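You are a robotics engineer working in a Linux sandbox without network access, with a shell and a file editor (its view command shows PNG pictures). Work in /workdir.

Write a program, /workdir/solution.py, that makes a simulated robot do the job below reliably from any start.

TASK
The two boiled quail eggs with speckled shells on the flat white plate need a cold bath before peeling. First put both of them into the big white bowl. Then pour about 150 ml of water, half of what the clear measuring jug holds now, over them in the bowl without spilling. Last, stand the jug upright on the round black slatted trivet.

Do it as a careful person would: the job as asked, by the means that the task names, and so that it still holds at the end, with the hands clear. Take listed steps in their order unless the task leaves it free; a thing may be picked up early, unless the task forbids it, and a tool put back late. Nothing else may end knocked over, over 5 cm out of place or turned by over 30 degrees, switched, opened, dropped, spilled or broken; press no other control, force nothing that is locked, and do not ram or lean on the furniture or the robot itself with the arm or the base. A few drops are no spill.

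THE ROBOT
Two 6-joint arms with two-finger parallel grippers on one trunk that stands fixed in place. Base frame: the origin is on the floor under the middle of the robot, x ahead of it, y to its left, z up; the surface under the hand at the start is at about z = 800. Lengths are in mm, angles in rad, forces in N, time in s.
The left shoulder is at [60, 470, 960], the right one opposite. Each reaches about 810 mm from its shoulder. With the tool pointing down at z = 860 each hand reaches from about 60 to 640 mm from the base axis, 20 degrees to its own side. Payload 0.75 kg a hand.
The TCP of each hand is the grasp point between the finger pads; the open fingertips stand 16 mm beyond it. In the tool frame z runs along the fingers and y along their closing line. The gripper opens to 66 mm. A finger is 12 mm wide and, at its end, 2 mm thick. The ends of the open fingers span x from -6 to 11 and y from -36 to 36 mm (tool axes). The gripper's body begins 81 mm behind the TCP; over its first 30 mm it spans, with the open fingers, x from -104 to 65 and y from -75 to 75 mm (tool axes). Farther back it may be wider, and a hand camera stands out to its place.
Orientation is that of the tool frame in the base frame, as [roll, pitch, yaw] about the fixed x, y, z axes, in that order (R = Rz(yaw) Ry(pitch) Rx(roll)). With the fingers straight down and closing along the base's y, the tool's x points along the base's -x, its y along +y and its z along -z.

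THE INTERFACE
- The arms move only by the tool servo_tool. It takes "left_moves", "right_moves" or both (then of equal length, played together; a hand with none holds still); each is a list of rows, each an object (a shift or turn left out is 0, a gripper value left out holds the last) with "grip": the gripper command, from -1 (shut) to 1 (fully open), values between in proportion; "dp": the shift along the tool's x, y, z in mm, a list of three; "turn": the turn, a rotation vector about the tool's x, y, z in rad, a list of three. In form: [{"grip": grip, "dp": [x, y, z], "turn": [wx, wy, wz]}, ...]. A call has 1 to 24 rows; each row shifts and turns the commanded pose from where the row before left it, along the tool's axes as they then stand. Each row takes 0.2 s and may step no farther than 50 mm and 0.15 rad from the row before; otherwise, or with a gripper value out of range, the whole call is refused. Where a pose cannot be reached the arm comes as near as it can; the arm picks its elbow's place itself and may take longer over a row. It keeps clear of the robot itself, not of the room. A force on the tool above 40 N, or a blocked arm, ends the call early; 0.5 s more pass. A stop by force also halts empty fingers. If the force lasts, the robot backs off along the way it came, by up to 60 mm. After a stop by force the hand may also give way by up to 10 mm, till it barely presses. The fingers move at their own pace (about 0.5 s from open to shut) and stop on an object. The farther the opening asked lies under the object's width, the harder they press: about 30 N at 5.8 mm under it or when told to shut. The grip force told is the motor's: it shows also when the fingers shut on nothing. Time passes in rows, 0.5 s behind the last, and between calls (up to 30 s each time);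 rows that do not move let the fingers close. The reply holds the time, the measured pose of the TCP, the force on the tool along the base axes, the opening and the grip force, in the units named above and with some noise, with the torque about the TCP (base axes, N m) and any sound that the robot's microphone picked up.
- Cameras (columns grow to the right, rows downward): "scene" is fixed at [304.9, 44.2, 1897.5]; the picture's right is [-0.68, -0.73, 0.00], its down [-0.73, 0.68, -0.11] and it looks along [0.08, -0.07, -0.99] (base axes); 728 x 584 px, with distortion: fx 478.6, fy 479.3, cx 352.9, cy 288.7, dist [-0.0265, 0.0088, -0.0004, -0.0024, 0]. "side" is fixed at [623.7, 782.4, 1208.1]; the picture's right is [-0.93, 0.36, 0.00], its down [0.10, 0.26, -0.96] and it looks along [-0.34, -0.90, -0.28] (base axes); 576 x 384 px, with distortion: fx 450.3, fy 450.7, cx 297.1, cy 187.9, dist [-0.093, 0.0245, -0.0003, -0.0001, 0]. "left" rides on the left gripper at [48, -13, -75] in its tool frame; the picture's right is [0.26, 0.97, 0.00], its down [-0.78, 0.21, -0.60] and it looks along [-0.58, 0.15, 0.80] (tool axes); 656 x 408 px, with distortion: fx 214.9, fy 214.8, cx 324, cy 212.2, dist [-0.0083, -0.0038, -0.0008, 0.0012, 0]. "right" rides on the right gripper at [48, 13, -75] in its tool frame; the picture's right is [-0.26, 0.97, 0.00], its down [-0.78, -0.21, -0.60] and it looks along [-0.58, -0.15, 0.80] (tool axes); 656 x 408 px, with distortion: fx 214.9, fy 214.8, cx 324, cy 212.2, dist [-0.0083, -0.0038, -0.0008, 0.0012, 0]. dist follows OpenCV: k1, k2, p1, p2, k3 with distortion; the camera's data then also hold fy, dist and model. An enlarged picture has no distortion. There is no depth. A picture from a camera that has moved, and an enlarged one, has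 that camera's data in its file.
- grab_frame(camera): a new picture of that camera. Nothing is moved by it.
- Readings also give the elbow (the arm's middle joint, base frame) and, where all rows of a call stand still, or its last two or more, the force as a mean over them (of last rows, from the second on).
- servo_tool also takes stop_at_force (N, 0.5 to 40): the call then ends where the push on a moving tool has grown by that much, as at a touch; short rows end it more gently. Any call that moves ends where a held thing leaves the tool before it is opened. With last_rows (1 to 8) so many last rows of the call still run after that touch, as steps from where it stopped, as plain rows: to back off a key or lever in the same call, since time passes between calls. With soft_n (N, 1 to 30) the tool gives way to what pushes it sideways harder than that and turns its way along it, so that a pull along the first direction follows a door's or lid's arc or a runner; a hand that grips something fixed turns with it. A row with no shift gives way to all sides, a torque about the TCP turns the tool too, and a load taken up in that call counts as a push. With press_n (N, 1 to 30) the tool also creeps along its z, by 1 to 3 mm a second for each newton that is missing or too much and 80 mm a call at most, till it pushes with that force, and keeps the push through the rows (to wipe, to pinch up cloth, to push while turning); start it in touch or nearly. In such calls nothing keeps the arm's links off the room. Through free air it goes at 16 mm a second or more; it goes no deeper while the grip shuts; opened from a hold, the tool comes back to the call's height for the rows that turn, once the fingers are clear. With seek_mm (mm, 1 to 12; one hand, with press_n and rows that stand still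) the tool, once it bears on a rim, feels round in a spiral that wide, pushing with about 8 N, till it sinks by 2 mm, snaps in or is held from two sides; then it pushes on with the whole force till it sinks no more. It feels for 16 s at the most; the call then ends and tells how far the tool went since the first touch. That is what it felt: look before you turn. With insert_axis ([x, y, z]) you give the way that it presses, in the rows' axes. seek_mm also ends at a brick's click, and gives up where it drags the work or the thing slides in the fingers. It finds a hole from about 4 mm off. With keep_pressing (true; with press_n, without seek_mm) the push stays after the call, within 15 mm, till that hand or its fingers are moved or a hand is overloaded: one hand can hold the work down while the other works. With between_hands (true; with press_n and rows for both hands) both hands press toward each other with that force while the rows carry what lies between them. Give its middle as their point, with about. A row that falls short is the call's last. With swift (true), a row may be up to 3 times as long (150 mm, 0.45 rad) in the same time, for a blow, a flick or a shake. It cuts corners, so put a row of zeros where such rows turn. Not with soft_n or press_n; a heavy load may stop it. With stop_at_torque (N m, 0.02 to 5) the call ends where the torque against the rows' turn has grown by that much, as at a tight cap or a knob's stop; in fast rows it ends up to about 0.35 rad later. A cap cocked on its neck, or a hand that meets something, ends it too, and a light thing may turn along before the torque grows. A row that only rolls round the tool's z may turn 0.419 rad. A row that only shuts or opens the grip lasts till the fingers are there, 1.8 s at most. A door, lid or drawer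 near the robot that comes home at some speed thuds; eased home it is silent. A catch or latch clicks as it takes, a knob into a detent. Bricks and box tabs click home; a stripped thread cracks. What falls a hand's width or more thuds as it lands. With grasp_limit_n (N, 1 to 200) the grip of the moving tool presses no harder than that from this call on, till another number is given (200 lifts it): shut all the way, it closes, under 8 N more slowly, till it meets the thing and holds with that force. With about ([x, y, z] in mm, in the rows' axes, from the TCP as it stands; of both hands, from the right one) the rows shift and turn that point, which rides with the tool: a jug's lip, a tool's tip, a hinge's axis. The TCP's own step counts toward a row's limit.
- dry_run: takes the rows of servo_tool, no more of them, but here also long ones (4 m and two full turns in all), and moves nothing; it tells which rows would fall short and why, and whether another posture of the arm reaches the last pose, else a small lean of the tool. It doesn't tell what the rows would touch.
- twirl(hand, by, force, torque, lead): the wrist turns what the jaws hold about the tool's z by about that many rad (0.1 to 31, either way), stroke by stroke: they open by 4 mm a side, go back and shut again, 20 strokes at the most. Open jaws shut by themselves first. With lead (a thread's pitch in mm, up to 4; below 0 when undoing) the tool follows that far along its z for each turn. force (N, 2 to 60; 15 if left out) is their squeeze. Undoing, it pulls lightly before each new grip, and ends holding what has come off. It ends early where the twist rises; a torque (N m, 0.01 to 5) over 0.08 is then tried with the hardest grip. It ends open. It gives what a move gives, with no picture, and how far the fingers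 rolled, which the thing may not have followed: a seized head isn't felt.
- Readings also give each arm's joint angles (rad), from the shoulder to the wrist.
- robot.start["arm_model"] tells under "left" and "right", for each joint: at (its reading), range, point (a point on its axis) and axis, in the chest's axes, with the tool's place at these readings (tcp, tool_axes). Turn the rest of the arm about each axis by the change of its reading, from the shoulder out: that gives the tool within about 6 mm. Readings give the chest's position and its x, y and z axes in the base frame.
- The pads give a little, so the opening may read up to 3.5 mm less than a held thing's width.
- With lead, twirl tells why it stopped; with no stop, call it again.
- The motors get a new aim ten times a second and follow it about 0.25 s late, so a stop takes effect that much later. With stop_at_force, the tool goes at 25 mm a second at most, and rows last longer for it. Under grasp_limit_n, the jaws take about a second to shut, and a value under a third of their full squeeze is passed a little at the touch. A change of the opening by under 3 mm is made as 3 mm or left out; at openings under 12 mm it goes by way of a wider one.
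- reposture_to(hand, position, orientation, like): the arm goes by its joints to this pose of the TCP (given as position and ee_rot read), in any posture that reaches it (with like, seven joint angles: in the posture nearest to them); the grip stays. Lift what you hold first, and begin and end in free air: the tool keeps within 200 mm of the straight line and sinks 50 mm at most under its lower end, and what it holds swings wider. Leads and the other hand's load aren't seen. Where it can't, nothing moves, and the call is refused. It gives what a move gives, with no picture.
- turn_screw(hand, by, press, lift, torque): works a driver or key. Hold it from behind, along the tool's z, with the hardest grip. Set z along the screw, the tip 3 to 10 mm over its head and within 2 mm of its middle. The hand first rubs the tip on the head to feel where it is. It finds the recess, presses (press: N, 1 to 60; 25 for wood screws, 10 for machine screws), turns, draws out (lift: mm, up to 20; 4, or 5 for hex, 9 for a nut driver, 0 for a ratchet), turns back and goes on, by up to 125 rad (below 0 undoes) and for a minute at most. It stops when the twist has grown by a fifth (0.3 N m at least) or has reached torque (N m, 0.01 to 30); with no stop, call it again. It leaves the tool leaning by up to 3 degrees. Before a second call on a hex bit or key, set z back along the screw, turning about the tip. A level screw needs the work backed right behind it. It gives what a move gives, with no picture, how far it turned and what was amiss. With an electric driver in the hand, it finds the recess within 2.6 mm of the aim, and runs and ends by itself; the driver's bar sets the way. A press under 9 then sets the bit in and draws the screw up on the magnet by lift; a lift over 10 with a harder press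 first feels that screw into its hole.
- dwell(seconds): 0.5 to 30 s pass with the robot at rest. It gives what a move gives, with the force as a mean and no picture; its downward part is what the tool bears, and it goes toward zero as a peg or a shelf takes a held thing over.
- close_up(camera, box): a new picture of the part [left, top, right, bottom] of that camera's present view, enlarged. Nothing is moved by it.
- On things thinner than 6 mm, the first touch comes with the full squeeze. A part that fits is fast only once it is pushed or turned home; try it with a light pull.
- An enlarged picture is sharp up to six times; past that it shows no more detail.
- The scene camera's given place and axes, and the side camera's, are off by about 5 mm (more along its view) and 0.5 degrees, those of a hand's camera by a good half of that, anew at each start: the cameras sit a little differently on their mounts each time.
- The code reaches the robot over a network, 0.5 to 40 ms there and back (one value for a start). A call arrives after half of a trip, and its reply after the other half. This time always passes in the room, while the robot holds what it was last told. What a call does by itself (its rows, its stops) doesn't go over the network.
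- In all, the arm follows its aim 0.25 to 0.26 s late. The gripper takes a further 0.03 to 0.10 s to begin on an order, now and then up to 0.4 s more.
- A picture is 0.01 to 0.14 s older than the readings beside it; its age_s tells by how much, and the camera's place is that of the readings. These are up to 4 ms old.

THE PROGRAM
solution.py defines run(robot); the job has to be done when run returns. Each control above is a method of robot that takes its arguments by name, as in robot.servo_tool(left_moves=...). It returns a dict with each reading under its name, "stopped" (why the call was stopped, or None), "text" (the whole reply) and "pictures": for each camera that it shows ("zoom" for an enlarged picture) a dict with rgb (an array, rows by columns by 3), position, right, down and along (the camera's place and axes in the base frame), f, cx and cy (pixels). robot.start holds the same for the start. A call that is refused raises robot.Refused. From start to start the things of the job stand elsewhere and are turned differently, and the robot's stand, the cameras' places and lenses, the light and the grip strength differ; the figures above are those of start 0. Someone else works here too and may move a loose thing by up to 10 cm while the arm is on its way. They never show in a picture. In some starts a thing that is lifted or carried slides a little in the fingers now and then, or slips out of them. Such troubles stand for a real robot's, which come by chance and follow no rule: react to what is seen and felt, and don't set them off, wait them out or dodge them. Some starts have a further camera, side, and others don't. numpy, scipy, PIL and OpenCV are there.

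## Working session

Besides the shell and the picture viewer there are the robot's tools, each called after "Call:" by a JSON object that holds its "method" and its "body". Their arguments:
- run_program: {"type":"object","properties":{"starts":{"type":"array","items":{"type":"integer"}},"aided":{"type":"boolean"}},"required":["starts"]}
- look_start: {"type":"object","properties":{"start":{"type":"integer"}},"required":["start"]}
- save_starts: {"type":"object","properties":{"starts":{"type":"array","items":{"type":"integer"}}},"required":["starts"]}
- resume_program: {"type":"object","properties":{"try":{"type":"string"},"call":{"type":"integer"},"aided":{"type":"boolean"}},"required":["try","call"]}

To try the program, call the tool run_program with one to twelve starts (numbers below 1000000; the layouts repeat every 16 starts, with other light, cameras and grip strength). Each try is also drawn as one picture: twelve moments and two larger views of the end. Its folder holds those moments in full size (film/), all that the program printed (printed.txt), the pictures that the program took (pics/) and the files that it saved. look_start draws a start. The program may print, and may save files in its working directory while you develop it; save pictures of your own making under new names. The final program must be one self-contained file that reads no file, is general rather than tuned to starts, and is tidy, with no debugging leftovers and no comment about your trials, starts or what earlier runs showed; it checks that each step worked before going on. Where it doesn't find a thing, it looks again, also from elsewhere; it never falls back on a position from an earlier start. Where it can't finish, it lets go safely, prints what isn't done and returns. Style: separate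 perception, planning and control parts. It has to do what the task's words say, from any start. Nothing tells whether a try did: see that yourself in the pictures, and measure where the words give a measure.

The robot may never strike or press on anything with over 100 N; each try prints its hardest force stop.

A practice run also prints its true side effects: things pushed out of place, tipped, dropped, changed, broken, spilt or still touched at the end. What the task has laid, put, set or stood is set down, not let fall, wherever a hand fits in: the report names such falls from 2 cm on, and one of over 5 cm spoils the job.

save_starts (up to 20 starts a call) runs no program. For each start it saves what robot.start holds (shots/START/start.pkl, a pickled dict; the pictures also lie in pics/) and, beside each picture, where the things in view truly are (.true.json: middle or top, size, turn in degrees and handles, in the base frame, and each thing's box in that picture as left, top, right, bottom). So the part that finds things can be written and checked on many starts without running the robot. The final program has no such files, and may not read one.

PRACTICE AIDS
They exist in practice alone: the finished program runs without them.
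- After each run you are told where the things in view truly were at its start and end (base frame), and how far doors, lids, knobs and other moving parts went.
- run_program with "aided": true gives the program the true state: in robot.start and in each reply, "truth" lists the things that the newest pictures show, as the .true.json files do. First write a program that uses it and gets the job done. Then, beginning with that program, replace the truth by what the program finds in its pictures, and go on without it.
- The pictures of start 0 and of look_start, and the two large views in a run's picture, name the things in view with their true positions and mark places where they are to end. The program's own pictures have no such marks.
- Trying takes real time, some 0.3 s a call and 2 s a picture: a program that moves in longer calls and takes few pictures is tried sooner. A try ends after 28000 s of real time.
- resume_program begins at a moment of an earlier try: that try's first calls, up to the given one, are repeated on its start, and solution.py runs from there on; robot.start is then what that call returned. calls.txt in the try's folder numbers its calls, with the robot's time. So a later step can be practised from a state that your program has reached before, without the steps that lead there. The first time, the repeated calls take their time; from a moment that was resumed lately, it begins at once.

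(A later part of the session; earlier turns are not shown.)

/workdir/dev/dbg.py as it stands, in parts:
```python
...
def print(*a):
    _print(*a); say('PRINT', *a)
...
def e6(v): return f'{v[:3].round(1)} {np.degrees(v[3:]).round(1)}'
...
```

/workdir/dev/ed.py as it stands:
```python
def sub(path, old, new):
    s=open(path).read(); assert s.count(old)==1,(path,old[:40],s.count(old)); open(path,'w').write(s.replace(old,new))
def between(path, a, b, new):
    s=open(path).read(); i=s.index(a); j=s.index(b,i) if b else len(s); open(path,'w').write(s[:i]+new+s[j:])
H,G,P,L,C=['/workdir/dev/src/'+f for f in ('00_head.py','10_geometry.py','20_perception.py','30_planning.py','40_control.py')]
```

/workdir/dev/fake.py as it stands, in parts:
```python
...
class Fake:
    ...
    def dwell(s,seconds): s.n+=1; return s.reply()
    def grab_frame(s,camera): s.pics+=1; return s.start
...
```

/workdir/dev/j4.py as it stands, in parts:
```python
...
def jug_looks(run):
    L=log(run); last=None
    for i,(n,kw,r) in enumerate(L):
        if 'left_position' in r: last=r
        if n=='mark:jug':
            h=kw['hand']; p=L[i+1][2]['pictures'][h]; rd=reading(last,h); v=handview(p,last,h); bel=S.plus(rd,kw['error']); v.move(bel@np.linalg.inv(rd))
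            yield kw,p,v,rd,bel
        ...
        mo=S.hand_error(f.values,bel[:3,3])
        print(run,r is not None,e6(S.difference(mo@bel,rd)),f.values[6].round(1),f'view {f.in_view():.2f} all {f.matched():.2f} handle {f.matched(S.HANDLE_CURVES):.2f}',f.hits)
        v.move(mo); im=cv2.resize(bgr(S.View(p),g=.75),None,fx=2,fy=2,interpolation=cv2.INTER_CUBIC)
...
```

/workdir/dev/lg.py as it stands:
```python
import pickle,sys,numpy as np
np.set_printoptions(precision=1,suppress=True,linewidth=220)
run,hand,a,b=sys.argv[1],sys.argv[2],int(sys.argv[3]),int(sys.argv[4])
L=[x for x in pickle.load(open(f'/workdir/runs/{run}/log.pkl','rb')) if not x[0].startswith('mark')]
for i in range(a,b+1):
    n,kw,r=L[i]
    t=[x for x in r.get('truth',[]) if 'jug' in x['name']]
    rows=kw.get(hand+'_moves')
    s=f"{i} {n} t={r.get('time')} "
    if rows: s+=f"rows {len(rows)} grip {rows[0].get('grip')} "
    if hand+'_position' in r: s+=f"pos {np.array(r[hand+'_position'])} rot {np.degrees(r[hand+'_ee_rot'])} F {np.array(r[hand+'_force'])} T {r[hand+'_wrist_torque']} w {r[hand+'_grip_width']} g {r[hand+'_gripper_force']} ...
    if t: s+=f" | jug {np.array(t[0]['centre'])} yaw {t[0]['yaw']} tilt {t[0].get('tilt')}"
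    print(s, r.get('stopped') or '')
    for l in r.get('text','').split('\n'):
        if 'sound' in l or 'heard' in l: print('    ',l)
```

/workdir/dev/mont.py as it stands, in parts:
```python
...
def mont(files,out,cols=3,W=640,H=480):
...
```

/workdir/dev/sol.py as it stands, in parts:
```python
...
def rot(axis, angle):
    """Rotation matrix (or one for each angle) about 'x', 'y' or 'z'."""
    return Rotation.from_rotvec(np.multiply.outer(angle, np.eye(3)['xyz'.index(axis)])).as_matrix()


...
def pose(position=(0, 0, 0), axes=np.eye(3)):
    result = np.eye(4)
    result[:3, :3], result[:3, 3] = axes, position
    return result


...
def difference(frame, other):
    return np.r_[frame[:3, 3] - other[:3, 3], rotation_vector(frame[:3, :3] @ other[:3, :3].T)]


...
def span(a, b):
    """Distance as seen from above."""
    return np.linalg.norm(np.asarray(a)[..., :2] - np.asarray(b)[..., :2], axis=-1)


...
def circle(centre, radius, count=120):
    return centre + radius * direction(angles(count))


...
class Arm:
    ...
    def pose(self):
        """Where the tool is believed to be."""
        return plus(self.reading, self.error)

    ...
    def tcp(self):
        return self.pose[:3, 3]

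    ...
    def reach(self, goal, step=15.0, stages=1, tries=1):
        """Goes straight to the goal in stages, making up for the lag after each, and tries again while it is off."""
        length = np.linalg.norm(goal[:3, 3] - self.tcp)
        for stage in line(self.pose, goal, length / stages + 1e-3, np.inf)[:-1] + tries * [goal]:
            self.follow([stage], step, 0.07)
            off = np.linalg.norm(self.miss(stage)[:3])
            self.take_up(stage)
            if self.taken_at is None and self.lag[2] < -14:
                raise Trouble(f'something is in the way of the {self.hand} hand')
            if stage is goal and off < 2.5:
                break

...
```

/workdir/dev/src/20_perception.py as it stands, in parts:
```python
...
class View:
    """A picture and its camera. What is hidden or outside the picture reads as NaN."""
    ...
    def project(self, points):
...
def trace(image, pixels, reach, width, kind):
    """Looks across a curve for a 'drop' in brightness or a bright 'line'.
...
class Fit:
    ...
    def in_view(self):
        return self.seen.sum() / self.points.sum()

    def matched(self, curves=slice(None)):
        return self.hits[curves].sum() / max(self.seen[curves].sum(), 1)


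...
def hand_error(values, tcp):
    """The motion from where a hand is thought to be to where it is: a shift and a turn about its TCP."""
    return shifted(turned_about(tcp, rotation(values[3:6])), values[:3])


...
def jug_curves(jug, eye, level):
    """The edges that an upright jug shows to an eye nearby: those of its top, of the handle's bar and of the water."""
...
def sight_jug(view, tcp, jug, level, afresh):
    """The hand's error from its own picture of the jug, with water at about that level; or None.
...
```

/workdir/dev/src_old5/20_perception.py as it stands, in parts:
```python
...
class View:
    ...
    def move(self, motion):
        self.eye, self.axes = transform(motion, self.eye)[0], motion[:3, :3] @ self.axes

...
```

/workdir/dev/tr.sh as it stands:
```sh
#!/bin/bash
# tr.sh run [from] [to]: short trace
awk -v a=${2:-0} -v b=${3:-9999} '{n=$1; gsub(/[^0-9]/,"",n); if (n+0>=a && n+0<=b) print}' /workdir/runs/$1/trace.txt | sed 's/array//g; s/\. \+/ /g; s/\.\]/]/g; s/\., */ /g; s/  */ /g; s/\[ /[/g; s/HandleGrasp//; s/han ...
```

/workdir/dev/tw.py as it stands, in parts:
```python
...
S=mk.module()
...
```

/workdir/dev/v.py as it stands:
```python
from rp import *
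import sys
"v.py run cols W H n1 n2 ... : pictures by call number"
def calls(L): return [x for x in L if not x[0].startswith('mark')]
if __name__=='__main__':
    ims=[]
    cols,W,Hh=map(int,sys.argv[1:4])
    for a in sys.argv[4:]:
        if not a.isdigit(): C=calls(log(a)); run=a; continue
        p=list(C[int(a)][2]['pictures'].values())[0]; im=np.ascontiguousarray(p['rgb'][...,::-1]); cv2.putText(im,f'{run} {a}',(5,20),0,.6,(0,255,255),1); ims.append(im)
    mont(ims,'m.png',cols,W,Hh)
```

```bash
cd /workdir/dev; ls; cat mk.py; grep -l "grab_frame" *.py | head -20
```

```text
a.txt
b.txt
base.py
cm.py
d1.py
d2.py
d3.py
dbg.py
dips.py
e1.py
ed.py
edit1.py
edit2.py
edit3.py
edit4.py
edit5.py
edit6.py
fake.py
force_relay.py
fs.py
gs.py
h1.py
h2.py
h3.py
handerr.py
j1.py
j10.py
j11.py
j2.py
j3.py
j4.py
j5.py
j6.py
j7.py
j8.py
j9.py
lagstat.py
ld.py
lg.py
m.png
m1.png
mk.py
mkx.py
mont.py
mount.pkl
mount2.pkl
mt1.py
mt2.py
mt3.py
mt4.py
mt5.py
mt6.py
mt7.py
mt8.py
mt9.py
o1.txt
o2.txt
ov.py
ov0.png
ov1.png
ov2.png
ov2.py
ov3.png
overlay.py
ovs0.png
ovs1.png
rect.py
rect2.py
rim0.pkl
rim0.py
rp.py
sh.py
sol.py
src
src_old1
src_old2
src_old3
src_old4
src_old5
src_old6
src_old7
src_old8
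t1.py
t10.py
t11.py
t12.py
t13.py
t14.py
t15.py
t16.py
t17.py
t18.py
t19.py
t2.py
t20.py
t21.py
t22.py
t3.py
t4.py
t5.py
t6.py
t7.py
t8.py
t9.py
tr.sh
truth.pkl
tt.py
tw.py
v.py
w1.py
w2.py
w3.py
water0.py
x1.py
x2.py
x3.py
x4.py
xdeep.py
xh.py
xm.py
import glob,types,sys
def source(): return ''.join(open(f).read() for f in sorted(glob.glob('/workdir/dev/src/*.py')))
def module():
    open('/workdir/dev/sol.py','w').write(source())
    import sol; return sol
if __name__=='__main__':
    s=source()
    for f in sys.argv[1:]: s+='\n\n'+open(f).read()
    open('/workdir/solution.py','w').write(s.rstrip()+'\n')
fake.py
mt2.py
mt4.py
mt7.py
mt8.py
mt9.py
rp.py
sol.py
t20.py
t21.py
xdeep.py
xh.py
```

```bash
cd /workdir/dev; cat > res.py <<'E'

_run2 = run
def run(robot):
    "for resuming: makes a full start out of a dwell and fresh pictures"
    start = dict(robot.dwell(seconds=0.5)); start['pictures'] = {}
    for c in ('scene', 'left', 'right'): start['pictures'].update(robot.grab_frame(camera=c)['pictures'])
    class R:
        def __getattr__(s, n): return getattr(robot, n)
    r = R(); r.start = start
    _run2(r)
E
python mk.py dbg.py res.py; cat fake.py | head -80
```

```text
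"control-flow smoke test with an ideal robot and stubbed perception"
from tw import *
import sys,pickle,copy,time
import numpy as np
from scipy.spatial.transform import Rotation
class Fake:
    Refused=Exception
    def __init__(s,i,fault):
        s.w,_=world(i); s.start=pickle.load(open(f'../shots/{i}/start.pkl','rb')); s.fault=fault; s.n=0; s.water=0
        s.p={h:S.pose(s.start[h+'_position'],Rotation.from_euler('xyz',s.start[h+'_ee_rot']).as_matrix()) for h in S.SHOULDERS}
        s.cmd=dict(s.p); s.width={h:66. for h in s.p}; s.held={h:None for h in s.p}; s.count={}; s.pics=0
    def once(s,name,nth=1):
        if name not in s.fault: return False
        s.count[name]=s.count.get(name,0)+1
        if s.count[name]==nth or s.fault[name]=='always': print('   FAULT',name); return True
    def reply(s,stopped=None):
        r={'stopped':stopped,'text':''}
        for h in s.p: r[h+'_position']=s.p[h][:3,3]; r[h+'_ee_rot']=Rotation.from_matrix(s.p[h][:3,:3]).as_euler('xyz'); r[h+'_grip_width']=s.width[h]
        return r
    def dwell(s,seconds): s.n+=1; return s.reply()
    def grab_frame(s,camera): s.pics+=1; return s.start
    def close_up(s,camera,box): s.pics+=1; return {'pictures':{'zoom':s.start['pictures'][camera]}}
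    def servo_tool(s,grasp_limit_n=None,**kw):
        s.n+=1; (k,rows),=kw.items(); h=k[:-6]; assert 1<=len(rows)<=24; w=s.w
        for row in rows:
            if 'grip' in row:
                tcp=s.p[h][:3,3]
                if row['grip']==-1:
                    s.width[h]=0
                    for e in w.eggs:
                        if np.linalg.norm(e.centre-tcp)<15: s.held[h]=(e,np.linalg.inv(s.p[h])@S.pose(e.centre,S.rot('z',e.yaw))); s.width[h]=26
                    if np.linalg.norm(S.transform(w.jug,np.array([-94.6,0,88]))[0]-tcp)<12: s.held[h]=('jug',np.linalg.inv(s.p[h])@w.jug); s.width[h]=8.2 if s.once('shallow') else 9.6; s.fresh=True
                else:
                    if s.held[h]:
                        if s.held[h][0]=='jug':
                            z=818 if S.span(w.jug[:3,3],w.trivet)<60 else 800; print('   jug let go',w.jug[:3,3].round(),'gap',round(w.jug[2,3]-z)); w.jug=S.pose(S.at_height(w.jug[:3,3],z),S.rot('z',S.bearing(w.jug[:3,0])))
                        else: print('   egg let go',s.held[h][0].centre.round(),'from bowl',round(S.span(s.held[h][0].centre,w.bowl)))
                    s.held[h]=None; s.width[h]=(row['grip']+1)*33
                continue
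            assert np.linalg.norm(row['dp'])<=50 and np.linalg.norm(row['turn'])<=.15,row
            old=s.cmd[h]; s.cmd[h]=s.cmd[h]@S.pose(row['dp'],S.rotation(row['turn'])); s.p[h]=s.cmd[h]
            if s.held[h]:
                what,rel=s.held[h]
                if what=='jug':
                    if s.fresh and s.p[h][2,3]>old[2,3]+1:
                        s.fresh=False; j=s.p[h]@rel; pin=np.array([-94.6,0,88]); rel=rel@S.turned_about(pin,S.rot('y',S.SAG)); s.held[h]=(what,rel)
                    j=s.p[h]@rel; z=818 if S.span(j[:3,3],w.trivet)<60 else 800
                    if j[2,3]<z and j[2,2]>.9: s.p[h]=S.shifted(s.p[h],(z-j[2,3])*S.UP); j=s.p[h]@rel
                    w.jug=j; s.water=max(s.water,(np.arccos(min(j[2,2],1))-1.04)*1000)
                    stop=(880<j[2,3]<900 and s.once('lift'))or(.5<np.arccos(min(j[2,2],1))<.6 and s.once('pourstall'))
                    if stop: s.cmd[h]=s.p[h]; return s.reply('force')
                    if j[2,3]>920 and s.once('jugbowl',8): s.move_bowl()
                    if s.water>100 and s.once('trivet'): w.trivet=w.trivet+(-30,-60,0)
                    if 825<j[2,3]<835 and s.once('jugslip'): s.held[h]=None; s.width[h]=0; w.jug=S.pose(S.at_height(j[:3,3],800),S.rot('z',S.bearing(j[:3,0])))
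                else:
                    e=s.p[h]@rel; what.centre=e[:3,3]; what.yaw=S.bearing(e[:3,0])
                    if e[2,3]>930 and s.once('bowl',5): s.move_bowl()
                    if S.span(e[:3,3],w.bowl)<50 and e[2,3]<970 and s.once('latebowl'): s.move_bowl()
                    if e[2,3]>900 and s.once('eggslip'): s.held[h]=None; s.width[h]=0; what.centre=S.at_height(e[:3,3],819)
        return s.reply()
    def move_bowl(s):
        d=np.array([50,-40,0])
        for e in s.w.eggs:
            if s.w.in_bowl(e) and e.centre[2]<840: e.centre=e.centre+d
        s.w.bowl=s.w.bowl+d
def trial(i,fault):
    f=Fake(i,fault); w=f.w
    def fill_in(self,world,before,with_eggs):
        c=copy.deepcopy(w); world.bowl,world.plate,world.trivet,world.jug,world.cups=c.bowl,c.plate,c.trivet,c.jug,c.cups; f.pics+=5
        if with_eggs: world.eggs=c.eggs
        return not f.once('unseen')
    S.Camera.fill_in=fill_in
    S.sight_dish=lambda v,tcp,c,r: np.eye(4) if S.span(c,w.bowl if r>110 else w.plate)<5 and not (r>110 and f.once('nobowl')) else None
    S.find_eggs=lambda v,m,r:[copy.deepcopy(e) for e in w.eggs if S.span(e.centre,m)<r]
    S.sight_jug=lambda v,tcp,jug,level,a:np.eye(4); S.water_in_jug=lambda v,j:300.0
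    S.water_in_bowl=lambda v,b: max(f.water,0) if S.span(b,w.bowl)<6 else None
    S.sight_fingers=lambda v,o: np.eye(4)
    S.find_rim=lambda v,g,r:(1,g)
    S.find_white_disc=lambda v,r,h,near=None: w.bowl.copy()
    S.fit_trivet=lambda v,g,r=40: w.trivet.copy()
```

Call:
{"method": "resume_program", "body": {"try": "034_start225", "call": 89}}

```text
start 225: the program ran to its end; ended at 414 s after 146 calls; force stops 0; side effects: none; picture: runs/035_start225/film.png
truly, at the start (base frame, mm): quail egg middle [402.0, 376.0, 819.0], turned -61.0 degrees; serving bowl middle [370.0, 160.0, 850.0], turned -90.0 degrees; quail egg middle [340.0, 392.0, 819.0], turned -142.0 degrees; measuring jug middle [359.0, -106.0, 872.0], turned 118.0 degrees; trivet middle [616.0, 128.0, 809.0], turned -1.0 degrees; side plate middle [380.0, 400.0, 810.0], turned -90.0 degrees; right burner knob middle [539.0, 532.0, 851.0], turned to 0.0 degrees (shut 0.0, open 160.0)
truly, at the end (base frame, mm): quail egg middle [357.0, 149.0, 821.0], turned 135.0 degrees; serving bowl middle [370.0, 160.0, 850.0], turned -90.0 degrees; quail egg middle [375.0, 181.0, 821.0], turned -72.0 degrees; measuring jug middle [617.0, 119.0, 890.0], turned -119.0 degrees; trivet middle [616.0, 128.0, 809.0], turned -1.0 degrees
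truly, parts that move: right burner knob turns from 0 (shut) to 160 (open) degrees: 0 at the start, 0 to 0 on the way, 0 at the end; dial turns from 0 (shut) to 355 (open) degrees: 0 at the start, 0 to 0 on the way, 0 at the end
Looking again, because something is in the way of the right hand.
Done, with about 156 of 282 ml in the bowl.
```

```bash
cd /workdir/dev; ./tr.sh 035_start225 0 1000 | head -70
```

```text
[6] SURVEY bowl [369 164 898] plate [379 404 818] trivet [612 133 818] jug [357 -58 800] -83 eggs [([374 185]), ([358 151])] cups 2
[6] PLAN 7.96 TURN right 60 to -23 at [301 -66 936]
[9] error right [1.8 4.6 1.2] [-1.1 -0.4 0.2] at [296 -61 1019]
[9] content 281
[11] reach [301 -66 974] miss [1.4 -1.8 -0.7] [-0.6 -0.6 -0.2] lag [6 -4 -3] w 40.1
[16] reach [302 -66 1006] miss [3.5 -1.3 1.1] [0.7 -1.7 -0.3] lag [3 -1 9] w 40.1
[16] PRINT AGAIN something is in the way of the right hand.
[18] seat right True [2.3 -1.1 -2.1]
[24] SURVEY bowl [369 164 898] plate [379 404 818] trivet [612 134 818] jug [357 -58 800] -83 eggs [([374 185]), ([358 151])] cups 2
[24] PLAN 7.98 TURN right 60 to -23 at [301 -66 936]
[28] error right [-0.2 6.4 -2.1] [-2 -1.5 1.3] at [295 -59 1012]
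[28] content 284
[30] reach [301 -66 974] miss [1.4 -1.5 0.4] [-0.3 -0.7 -0.1] lag [3 -4 -4] w 40.1
[33] reach [301 -66 936] miss [0.9 0.5 1.4] [0 0.1 0.1] lag [4 -3 -12] w 40.1
[35] closed 4.2
[38] reach [333 -109 1006] miss [2.9 -1.3 2.6] [0.3 -1.9 -0.4] lag [2 -1 10] w 40.1
[46] SURVEY bowl [369 164 898] plate [379 404 818] trivet [612 133 818] jug [352 -56 800] -24 eggs [([374 185]), ([358 151])] cups 2
[46] PLAN 2.13 ('left', side=-1, pitch=0.87, skew=0.0, flip=True) pour 0 rest [612 133 818] 60 h 935.0
[50] error left [8.9 6.8 9 ] [-3.3 2 1.4] at [294 34 991]
[50] content 282
[51] reach [286 27 979] miss [1 -2.7 -0.1] [0.1 -0.8 0.4] lag [1 -2 -0] w 28.7
[53] reach [286 27 929] miss [0.4 1.6 2.2] [-0.2 -0 -0.3] lag [-1 2 -1] w 28.7
[54] error left [11.3 6 9.8] [-3 2.3 1.7] at [288 25 928]
[54] content 282
[58] reach [266 -16 889] miss [-1.6 1.6 -3 ] [0.5 0.3 0 ] lag [0 -1 -5] w 28.7
[60] closed 9.3
[61] reach [266 -16 924] miss [1.1 -1.8 14.1] [-2.5 -2.7 -0.2] lag [1 -1 23] w 9.7
[64] water 0 
[64] before [11.3 6 9.8] [-3 2.3 1.7]
[65] held [11.3 6 9.8] [-3 2.3 1.7] 
[69] water 0 
[72] water 0 
[75] water 0 
[78] water 0 
[81] water 0 
[84] water 0 
[87] water 0 
[90] water 48 
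[92] water 53 
[95] water 53 
[98] water 59 
[101] water 74 
[104] water 133 
[106] water 136 
[109] water 153 
[111] water 155 
[112] bowl moved False
[113] follow_up False 
[119] reach [563 52 952] miss [-0.8 -0 0 ] [0.1 0.1 -0.1] lag [3 1 6] w 8.7
[120] bowl moved False
[121] follow_up False 
[121] before [11.3 6 9.8] [-3 2.3 1.7]
[122] foot [-2.2 18.5 9.8] [-3 2.3 1.7] 
[125] reach [563 52 939] miss [-0.3 -0.6 3.3] [-0.2 -0.3 0 ] lag [4 -1 16] w 8.7
[132] let go at [618 123 832] lag [4 -1 0] 
[135] reach [522 69 958] miss [-1.2 1.6 1.7] [0 -0.3 -0 ] lag [0 0 24] w 28.3
[136] reach [522 69 1008] miss [0.9 1.4 5.3] [0 -0.7 0.3] lag [1 1 26] w 28.3
[138] seat left True [-0.1 -1.1 -2.5]
[142] water 156 
[142] SURVEY bowl [369 164 898] plate [379 404 818] trivet [612 133 818] jug [623 136 818] 61 eggs [] cups 2
[142] PRINT Done, with about 156 of 282 ml in the bowl.
```

View /workdir/runs/035_start225/film.png

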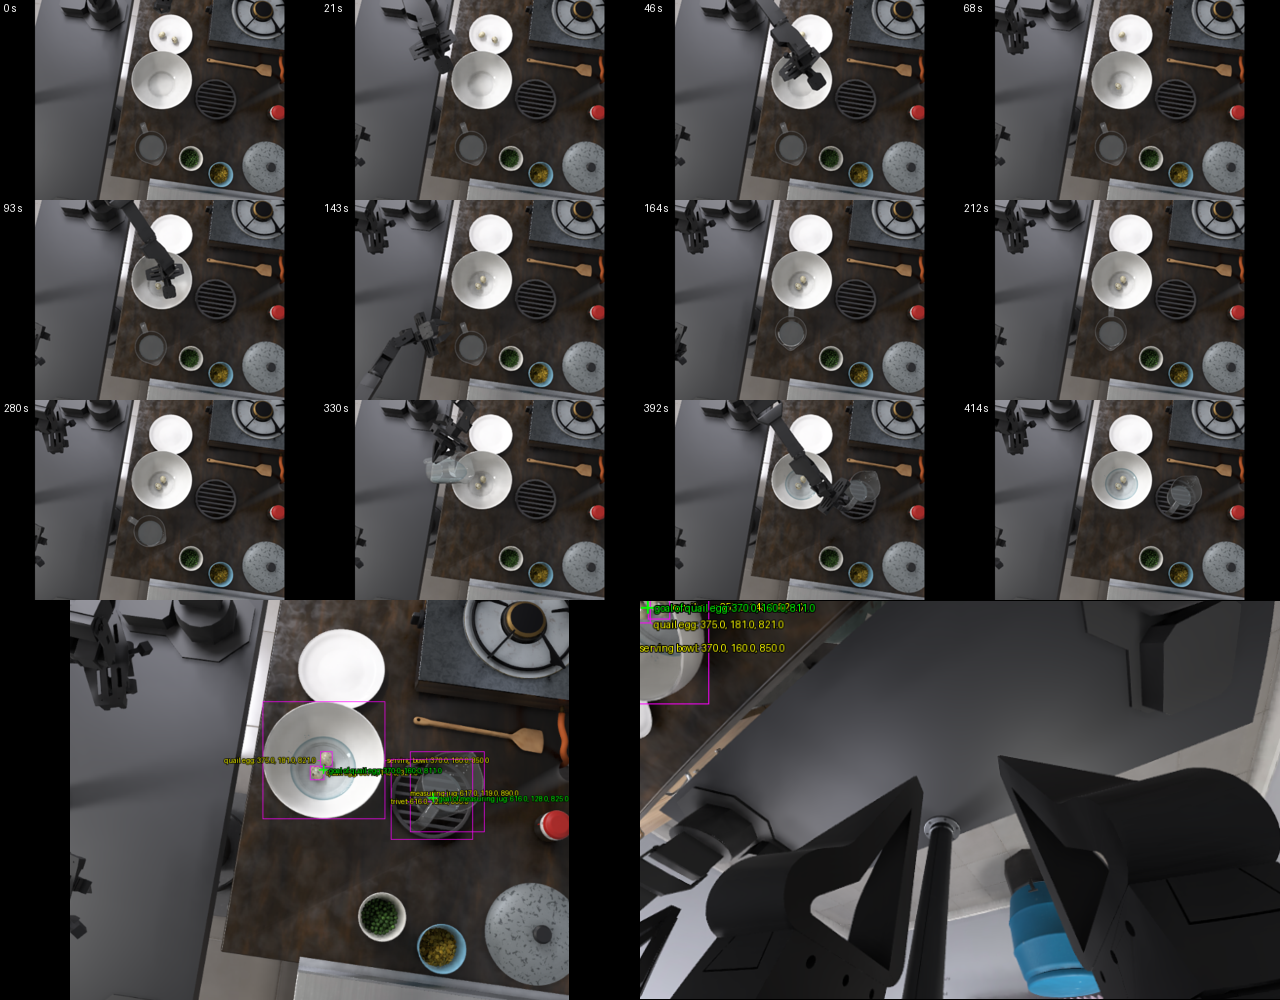

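```bash
cd /workdir/dev; python lg.py 035_start225 right 8 17 | cut -c1-170; python lg.py 035_start225 right 27 39 | cut -c1-170; cat > j12.py <<'E'
from j4 import *
ims=[]
orig=S.fit_curves; fits=[]
def fc(*a,**k): f=orig(*a,**k); fits.append(f); return f
S.fit_curves=fc
for run in sys.argv[1:]:
    for kw,p,v,rd,bel in jug_looks(run):
        jug=kw['world']['jug']; top=S.span(v.eye,jug[:3,3])<105
        r=S.sight_jug(v,bel[:3,3],jug,44.5,kw['afresh']); f=max(fits,key=lambda f:f.hits.sum()); fits.clear()
        mo=S.hand_error(f.values,bel[:3,3])
        print(run,top,r is not None,e6(S.difference(mo@bel,rd)),f'view {f.in_view():.2f} all {f.matched():.2f}',f.hits)
        v.move(mo); im=cv2.resize(bgr(S.View(p),g=.75),None,fx=2,fy=2,interpolation=cv2.INTER_CUBIC)
        for cu in S.jug_curves(jug,v.eye,f.values[6])[:3 if top else None]:
            for q in v.project(cu): cv2.circle(im,tuple(np.clip(q*2+.5,-9,9999).round().astype(int)),1,(0,255,0),-1)
        ims.append(im[:520])
mont(ims,'m.png',2,1000,400)
E
python j12.py 035_start225
```

```text
8 servo_tool t=200.0 rows 10 grip None pos [ 294.1  -66.1 1017.5] rot [-177.     1.1  -80.5] F [ -8.6 -15.2  -4.7] T [-0.31, 0.34, 0.02] w 40.1 g 0.0 
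9 grab_frame t=None  
10 servo_tool t=203.2 rows 3 grip None pos [293.8 -68.1 976.2] rot [-177.4    1.5  -81. ] F [ 5.4 12.2  3.8] T [-0.3, 0.08, 0.05] w 40.1 g 0.1 
11 servo_tool t=204.0 rows 1 grip None pos [298.3 -69.2 973.5] rot [-177.     1.8  -81.4] F [ 5.9 12.5  3.6] T [-0.28, 0.29, 0.0] w 40.1 g 0.0 
12 servo_tool t=205.1 rows 3 grip None pos [298.6 -70.1 959.7] rot [-176.6    2.3  -81.4] F [3.  7.9 5.2] T [-0.31, 0.29, -0.01] w 40.1 g 0.1 
13 servo_tool t=206.3 rows 3 grip None pos [301.5 -70.8 940.9] rot [-176.     1.7  -81.9] F [-0.2 -0.1  5.7] T [-0.21, 0.08, 0.02] w 40.1 g 0.0 
14 servo_tool t=207.0 rows 1 grip None pos [300.7 -70.8 936.9] rot [-176.2    1.3  -81.9] F [1.6 1.3 5.5] T [-0.28, 0.13, 0.02] w 40.1 g 0.0 
15 servo_tool t=207.8 rows 1 grip 0.21212121212121215 pos [300.1 -70.7 936. ] rot [-176.3    1.2  -81.8] F [ 0.3 -1.2  4.8] T [-0.08, 0.06, -0.02] w 40.1 g 0.0 
16 servo_tool t=209.3 rows 5 grip None pos [ 296.6  -69.4 1003.7] rot [-178.1    0.8  -81.5] F [ 0.5  1.4 -7.9] T [0.27, -0.26, 0.0] w 40.1 g 0.0 
17 servo_tool t=211.9 rows 10 grip None pos [  33.3 -179.8 1135.9] rot [-179.     0.6  -16.5] F [-1.1 13.5  7.3] T [0.39, -0.03, -0.04] w 40.1 g 0.1 
27 servo_tool t=252.9 rows 8 grip None pos [ 295.1  -65.4 1013.9] rot [177.2  -1.4  99.5] F [ -9.1 -16.   -5. ] T [-0.01, 0.16, 0.01] w 40.1 g 0.0 
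28 grab_frame t=None  
29 servo_tool t=254.9 rows 3 grip None pos [299.5 -69.3 981.4] rot [178.4  -2.8  97.8] F [ 4.8 10.   4.7] T [-0.37, 0.09, -0.01] w 40.1 g 0.0 
30 servo_tool t=255.7 rows 1 grip None pos [300.3 -71.3 975.7] rot [178.1  -2.6  97.5] F [ 6.3 11.4  3.5] T [-0.3, 0.24, 0.01] w 40.1 g 0.0 
31 servo_tool t=256.8 rows 3 grip None pos [300.  -72.2 960.3] rot [177.8  -2.9  97.4] F [4.7 7.6 3.9] T [-0.3, 0.26, -0.03] w 40.1 g 0.2 
32 servo_tool t=257.9 rows 3 grip None pos [301.6 -73.6 945.7] rot [176.6  -2.8  97.5] F [1.6 1.3 6.3] T [-0.24, 0.3, 0.02] w 40.1 g 0.1 
33 servo_tool t=258.7 rows 1 grip None pos [300.8 -73.3 936.7] rot [177.4  -2.1  97.3] F [-4.5 -8.6  1.5] T [-0.13, -0.05, 0.08] w 40.1 g 0.0 
34 servo_tool t=261.3 rows 1 grip -1.0 pos [301.1 -73.3 936.4] rot [177.4  -2.1  96.9] F [ -6.9 -10.1   1.1] T [0.41, -0.18, -0.06] w 4.2 g 14.7 
35 dwell t=262.4 pos [301.1 -73.3 936.4] rot [177.4  -2.1  96.9] F [ -5.3 -10.6   0.9] T [0.47, -0.17, -0.07] w 4.2 g 14.6 
36 servo_tool t=267.6 rows 21 grip None pos [ 332.9 -115.2  934.6] rot [175.1  -2.4 157. ] F [-1.8  0.7  5. ] T [-0.29, 0.3, -0.04] w 4.0 g 14.6 
37 servo_tool t=269.0 rows 1 grip 0.21212121212121215 pos [ 332.9 -115.1  934.7] rot [175.1  -2.4 157. ] F [0.2 0.  0.8] T [-0.26, 0.12, 0.01] w 40.1 g 0.1 
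38 servo_tool t=270.5 rows 5 grip None pos [ 330.  -113.8 1005.5] rot [176.1  -4.1 157.4] F [ 1.2  1.7 -8.7] T [0.2, -0.32, 0.01] w 40.1 g 0.0 
39 servo_tool t=275.9 rows 24 grip None pos [ 149.5 -112.2 1088.1] rot [ 177.3    2.1 -101.2] F [ 4.4 14.8  2.4] T [0.37, -0.01, -0.03] w 40.1 g 0.1 
035_start225 True True [2.9 4.  3.1] [-0.5  0.4  0.8] view 0.70 all 0.93 [113   0   3]
035_start225 True True [-0.7  8.5 -1.3] [-1.7 -1.4  1.4] view 0.62 all 0.92 [96  0  5]
035_start225 False True [10.4  9.   8.7] [-3.2  2.1  1.1] view 0.57 all 0.70 [88  3  7  3 19  1  0  0  0  0 14]
035_start225 False True [12.3  7.7  9. ] [-3.1  2.1  1.7] view 0.44 all 0.66 [36 11  4  7 18  1  0  3  0  0 20]
```

View /workdir/dev/m.png

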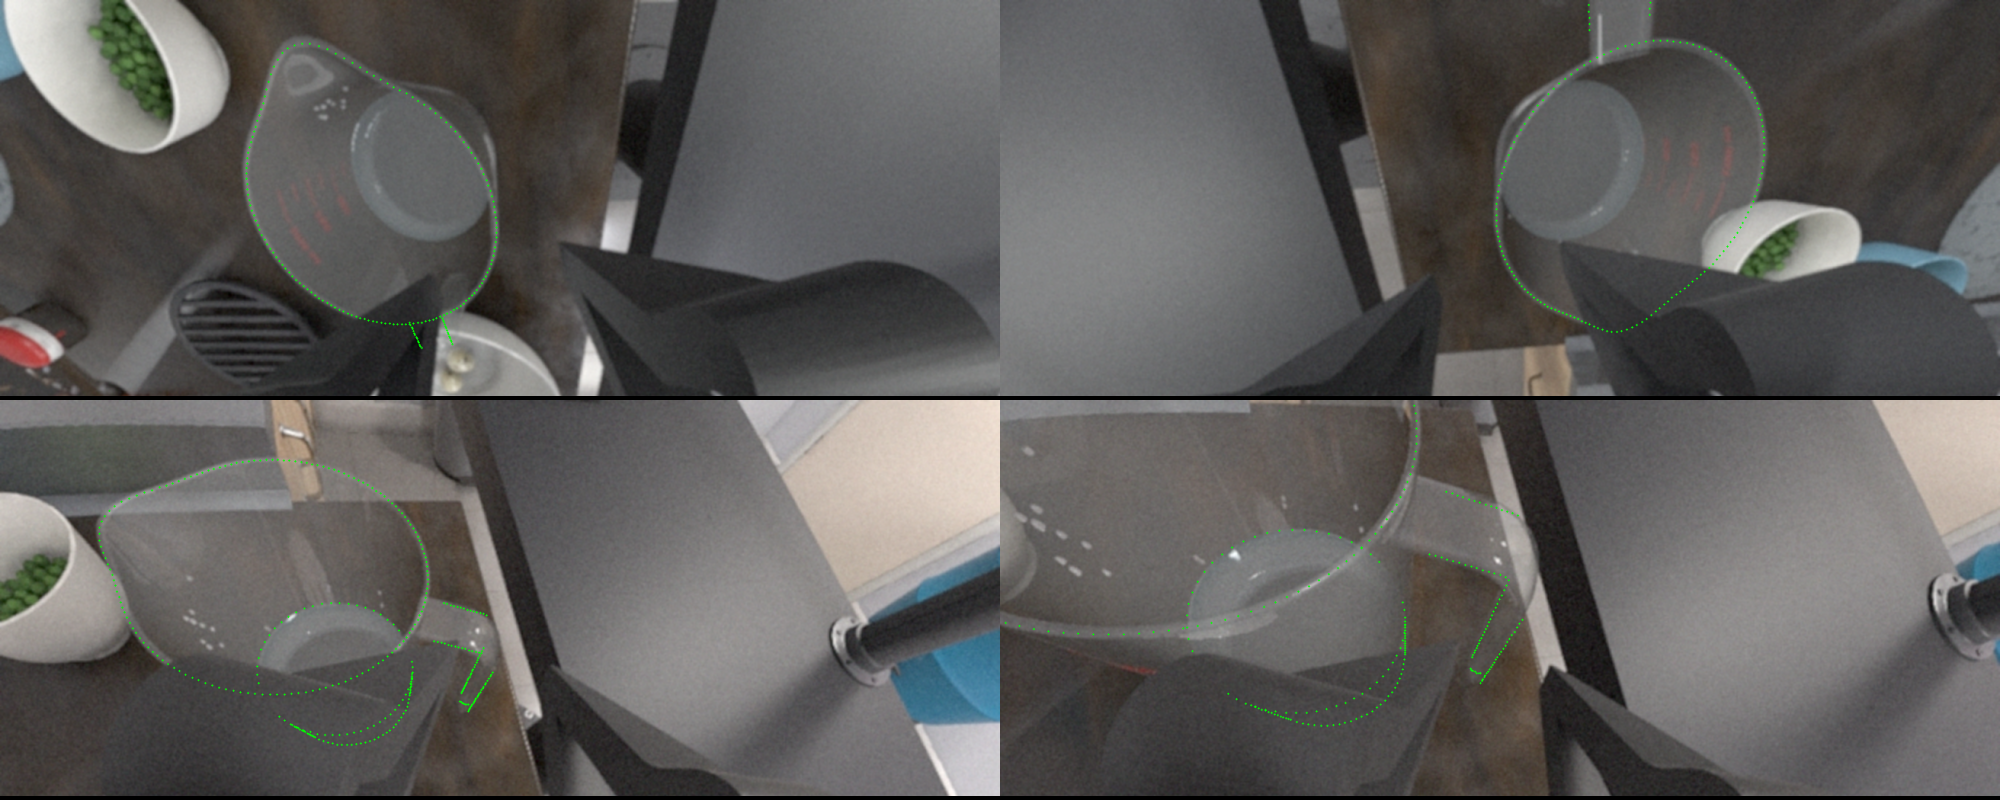

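```bash
cd /workdir/dev; python - <<'E'
import re,glob,numpy as np
v=[]
for f in sorted(glob.glob('/workdir/runs/03[145]_*/trace.txt')):
    for l in open(f):
        m=re.search(r'reach \[(.*?)\] miss \[(.*?)\] \[.*?\] lag \[(.*?)\] w ([\d.]+)',l)
        if m:
            g,mi,la=(np.array(x.split(),float) for x in m.groups()[:3]); w=float(m[4])
            if 27<w<29 and g[2]>870 or w>36: v.append((la[2],mi[2],w,g[2],f.split('/')[3]))
v.sort(); print(len(v)); [print(x) for x in v[:14]]
E
grep -l "in the way" ../runs/0[23]*/printed.txt
```

```text
359
(np.float64(-12.0), np.float64(1.4), 40.1, np.float64(936.0), '035_start225')
(np.float64(-10.0), np.float64(-1.7), 28.2, np.float64(889.0), '034_start227')
(np.float64(-9.0), np.float64(-2.1), 43.2, np.float64(828.0), '031_start100')
(np.float64(-9.0), np.float64(-0.3), 43.7, np.float64(828.0), '031_start103')
(np.float64(-8.0), np.float64(-3.0), 43.7, np.float64(827.0), '034_start218')
(np.float64(-8.0), np.float64(-2.6), 44.1, np.float64(870.0), '031_start104')
(np.float64(-8.0), np.float64(-1.4), 28.1, np.float64(925.0), '031_start108')
(np.float64(-8.0), np.float64(-1.3), 43.6, np.float64(828.0), '034_start224')
(np.float64(-8.0), np.float64(-0.9), 43.7, np.float64(870.0), '031_start103')
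(np.float64(-8.0), np.float64(-0.6), 43.5, np.float64(828.0), '031_start105')
(np.float64(-8.0), np.float64(-0.6), 44.1, np.float64(852.0), '031_start104')
(np.float64(-8.0), np.float64(-0.5), 43.7, np.float64(852.0), '031_start103')
(np.float64(-8.0), np.float64(-0.4), 43.5, np.float64(852.0), '031_start100')
(np.float64(-8.0), np.float64(-0.1), 44.0, np.float64(828.0), '031_start103')
../runs/035_start225/printed.txt
```

```bash
cd /workdir/dev; python - <<'E'
from ed import *
sub(C,"self.lag[2] < -14:","self.lag[2] < -18:")
f='/workdir/dev/fake.py'
sub(f,"    S.find_rim=lambda v,g,r:(1,g)\n","    S.find_rim=lambda v,g,r:(1,g); S.find_water=lambda v,g,l,r:(1,g)\n    if 'yaw' in fault: w.jug=S.pose(w.jug[:3,3],S.rot('z',0.2))\n")
sub(f,"                else:\n                    if s.held[h]:\n","                    if abs(S.span(w.jug[:3,3],tcp)-56)<5 and abs(tcp[2]-w.jug[2,3]-136)<5: s.held[h]=('jug',np.linalg.inv(s.p[h])@w.jug); s.width[h]=4.2; s.fresh=False\n                else:\n                    if s.held[h]:\n")
E
tail -12 fake.py; time python fake.py 7 0,yaw 7,lift 7,pourstall,trivet,shallow 4,bowl 4,latebowl,eggslip,jugslip '7,nobowl!' 7,nobowl
```

```text
    S.sight_dish=lambda v,tcp,c,r: np.eye(4) if S.span(c,w.bowl if r>110 else w.plate)<5 and not (r>110 and f.once('nobowl')) else None
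    S.find_eggs=lambda v,m,r:[copy.deepcopy(e) for e in w.eggs if S.span(e.centre,m)<r]
    S.sight_jug=lambda v,tcp,jug,level,a:np.eye(4); S.water_in_jug=lambda v,j:300.0
    S.water_in_bowl=lambda v,b: max(f.water,0) if S.span(b,w.bowl)<6 else None
    S.sight_fingers=lambda v,o: np.eye(4)
    S.find_rim=lambda v,g,r:(1,g); S.find_water=lambda v,g,l,r:(1,g)
    if 'yaw' in fault: w.jug=S.pose(w.jug[:3,3],S.rot('z',0.2))
    S.find_white_disc=lambda v,r,h,near=None: w.bowl.copy()
    S.fit_trivet=lambda v,g,r=40: w.trivet.copy()
    t=time.time(); print('==',i,fault); S.run(f); print('   calls',f.n,'pics',f.pics,'water',round(f.water),'held',[bool(x) for x in f.held.values()],round(time.time()-t),'s',flush=True)
for a in sys.argv[1:]:
    i,*fs=a.split(','); trial(int(i),{x.rstrip('!'):'always' if x.endswith('!') else 1 for x in fs})
== 7 {}
   egg let go [382. -60. 823.] from bowl 23
   egg let go [358. -20. 823.] from bowl 23
   jug let go [ 598. -108.  818.] gap 0
Done, with about 152 of 300 ml in the bowl.
   calls 118 pics 64 water 152 held [False, False] 3 s
== 0 {'yaw': 1}
   egg let go [374. -76. 823.] from bowl 23
   egg let go [352. -36. 823.] from bowl 23
   jug let go [ 290. -295.  800.] gap 0
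   jug let go [651. -71. 818.] gap 0
Done, with about 152 of 300 ml in the bowl.
   calls 132 pics 71 water 152 held [False, False] 9 s
== 7 {'lift': 1}
   egg let go [382. -60. 823.] from bowl 23
   egg let go [358. -20. 823.] from bowl 23
   FAULT lift
Looking again, because the right arm was stopped.
   jug let go [ 339. -310.  800.] gap 0
   jug let go [ 598. -108.  818.] gap 0
Done, with about 152 of 300 ml in the bowl.
   calls 147 pics 72 water 152 held [False, False] 5 s
== 7 {'pourstall': 1, 'trivet': 1, 'shallow': 1}
   egg let go [382. -60. 823.] from bowl 23
   egg let go [358. -20. 823.] from bowl 23
   FAULT shallow
   jug let go [ 339. -310.  800.] gap 0
   FAULT pourstall
Looking again, because the right arm was stopped.
   FAULT trivet
Looking again, because something has been moved.
   jug let go [ 569. -173.  818.] gap 0
Done, with about 152 of 300 ml in the bowl.
   calls 128 pics 72 water 152 held [False, False] 3 s
== 4 {'bowl': 1}
   FAULT bowl
Looking again, because the dish is not under the hand.
   egg let go [ 438. -107.  823.] from bowl 32
   egg let go [429. -62. 830.] from bowl 20
   jug let go [ 621. -143.  818.] gap 0
Done, with about 152 of 300 ml in the bowl.
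   calls 123 pics 67 water 152 held [False, False] 4 s
== 4 {'latebowl': 1, 'eggslip': 1, 'jugslip': 1}
   FAULT eggslip
Looking again, because the egg is not in the fingers.
   FAULT latebowl
Looking again, because the bowl has been moved.
   egg let go [ 438. -107.  823.] from bowl 32
   egg let go [429. -62. 830.] from bowl 20
   FAULT jugslip
Looking again, because the jug has slipped out.
   jug let go [ 621. -143.  818.] gap 0
Done, with about 152 of 300 ml in the bowl.
   calls 153 pics 82 water 152 held [False, False] 7 s
== 7 {'nobowl': 'always'}
   FAULT nobowl
   FAULT nobowl
Looking again, because the dish is not under the hand.
   FAULT nobowl
   FAULT nobowl
Looking again, because the dish is not under the hand.
   FAULT nobowl
   FAULT nobowl
Looking again, because the dish is not under the hand.
   egg let go [379. 195. 821.] from bowl 235
   FAULT nobowl
   FAULT nobowl
Looking again, because the dish is not under the hand.
   FAULT nobowl
   FAULT nobowl
Looking again, because the dish is not under the hand.
   FAULT nobowl
   FAULT nobowl
Looking again, because the dish is not under the hand.
   egg let go [379. 195. 823.] from bowl 235
Not done: the eggs are not both in the bowl; the water is not poured; the jug is not on the trivet.
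   calls 58 pics 36 water 0 held [False, False] 3 s
== 7 {'nobowl': 1}
   FAULT nobowl
   egg let go [382. -60. 823.] from bowl 23
   egg let go [358. -20. 823.] from bowl 23
   jug let go [ 598. -108.  818.] gap 0
Done, with about 152 of 300 ml in the bowl.
   calls 119 pics 65 water 152 held [False, False] 3 s
real	0m37.718s
user	0m37.817s
sys	0m0.096s
```

```bash
cd /workdir/dev; python mk.py dbg.py; awk 'length>120' src/*.py
```

```text
(no output)
```

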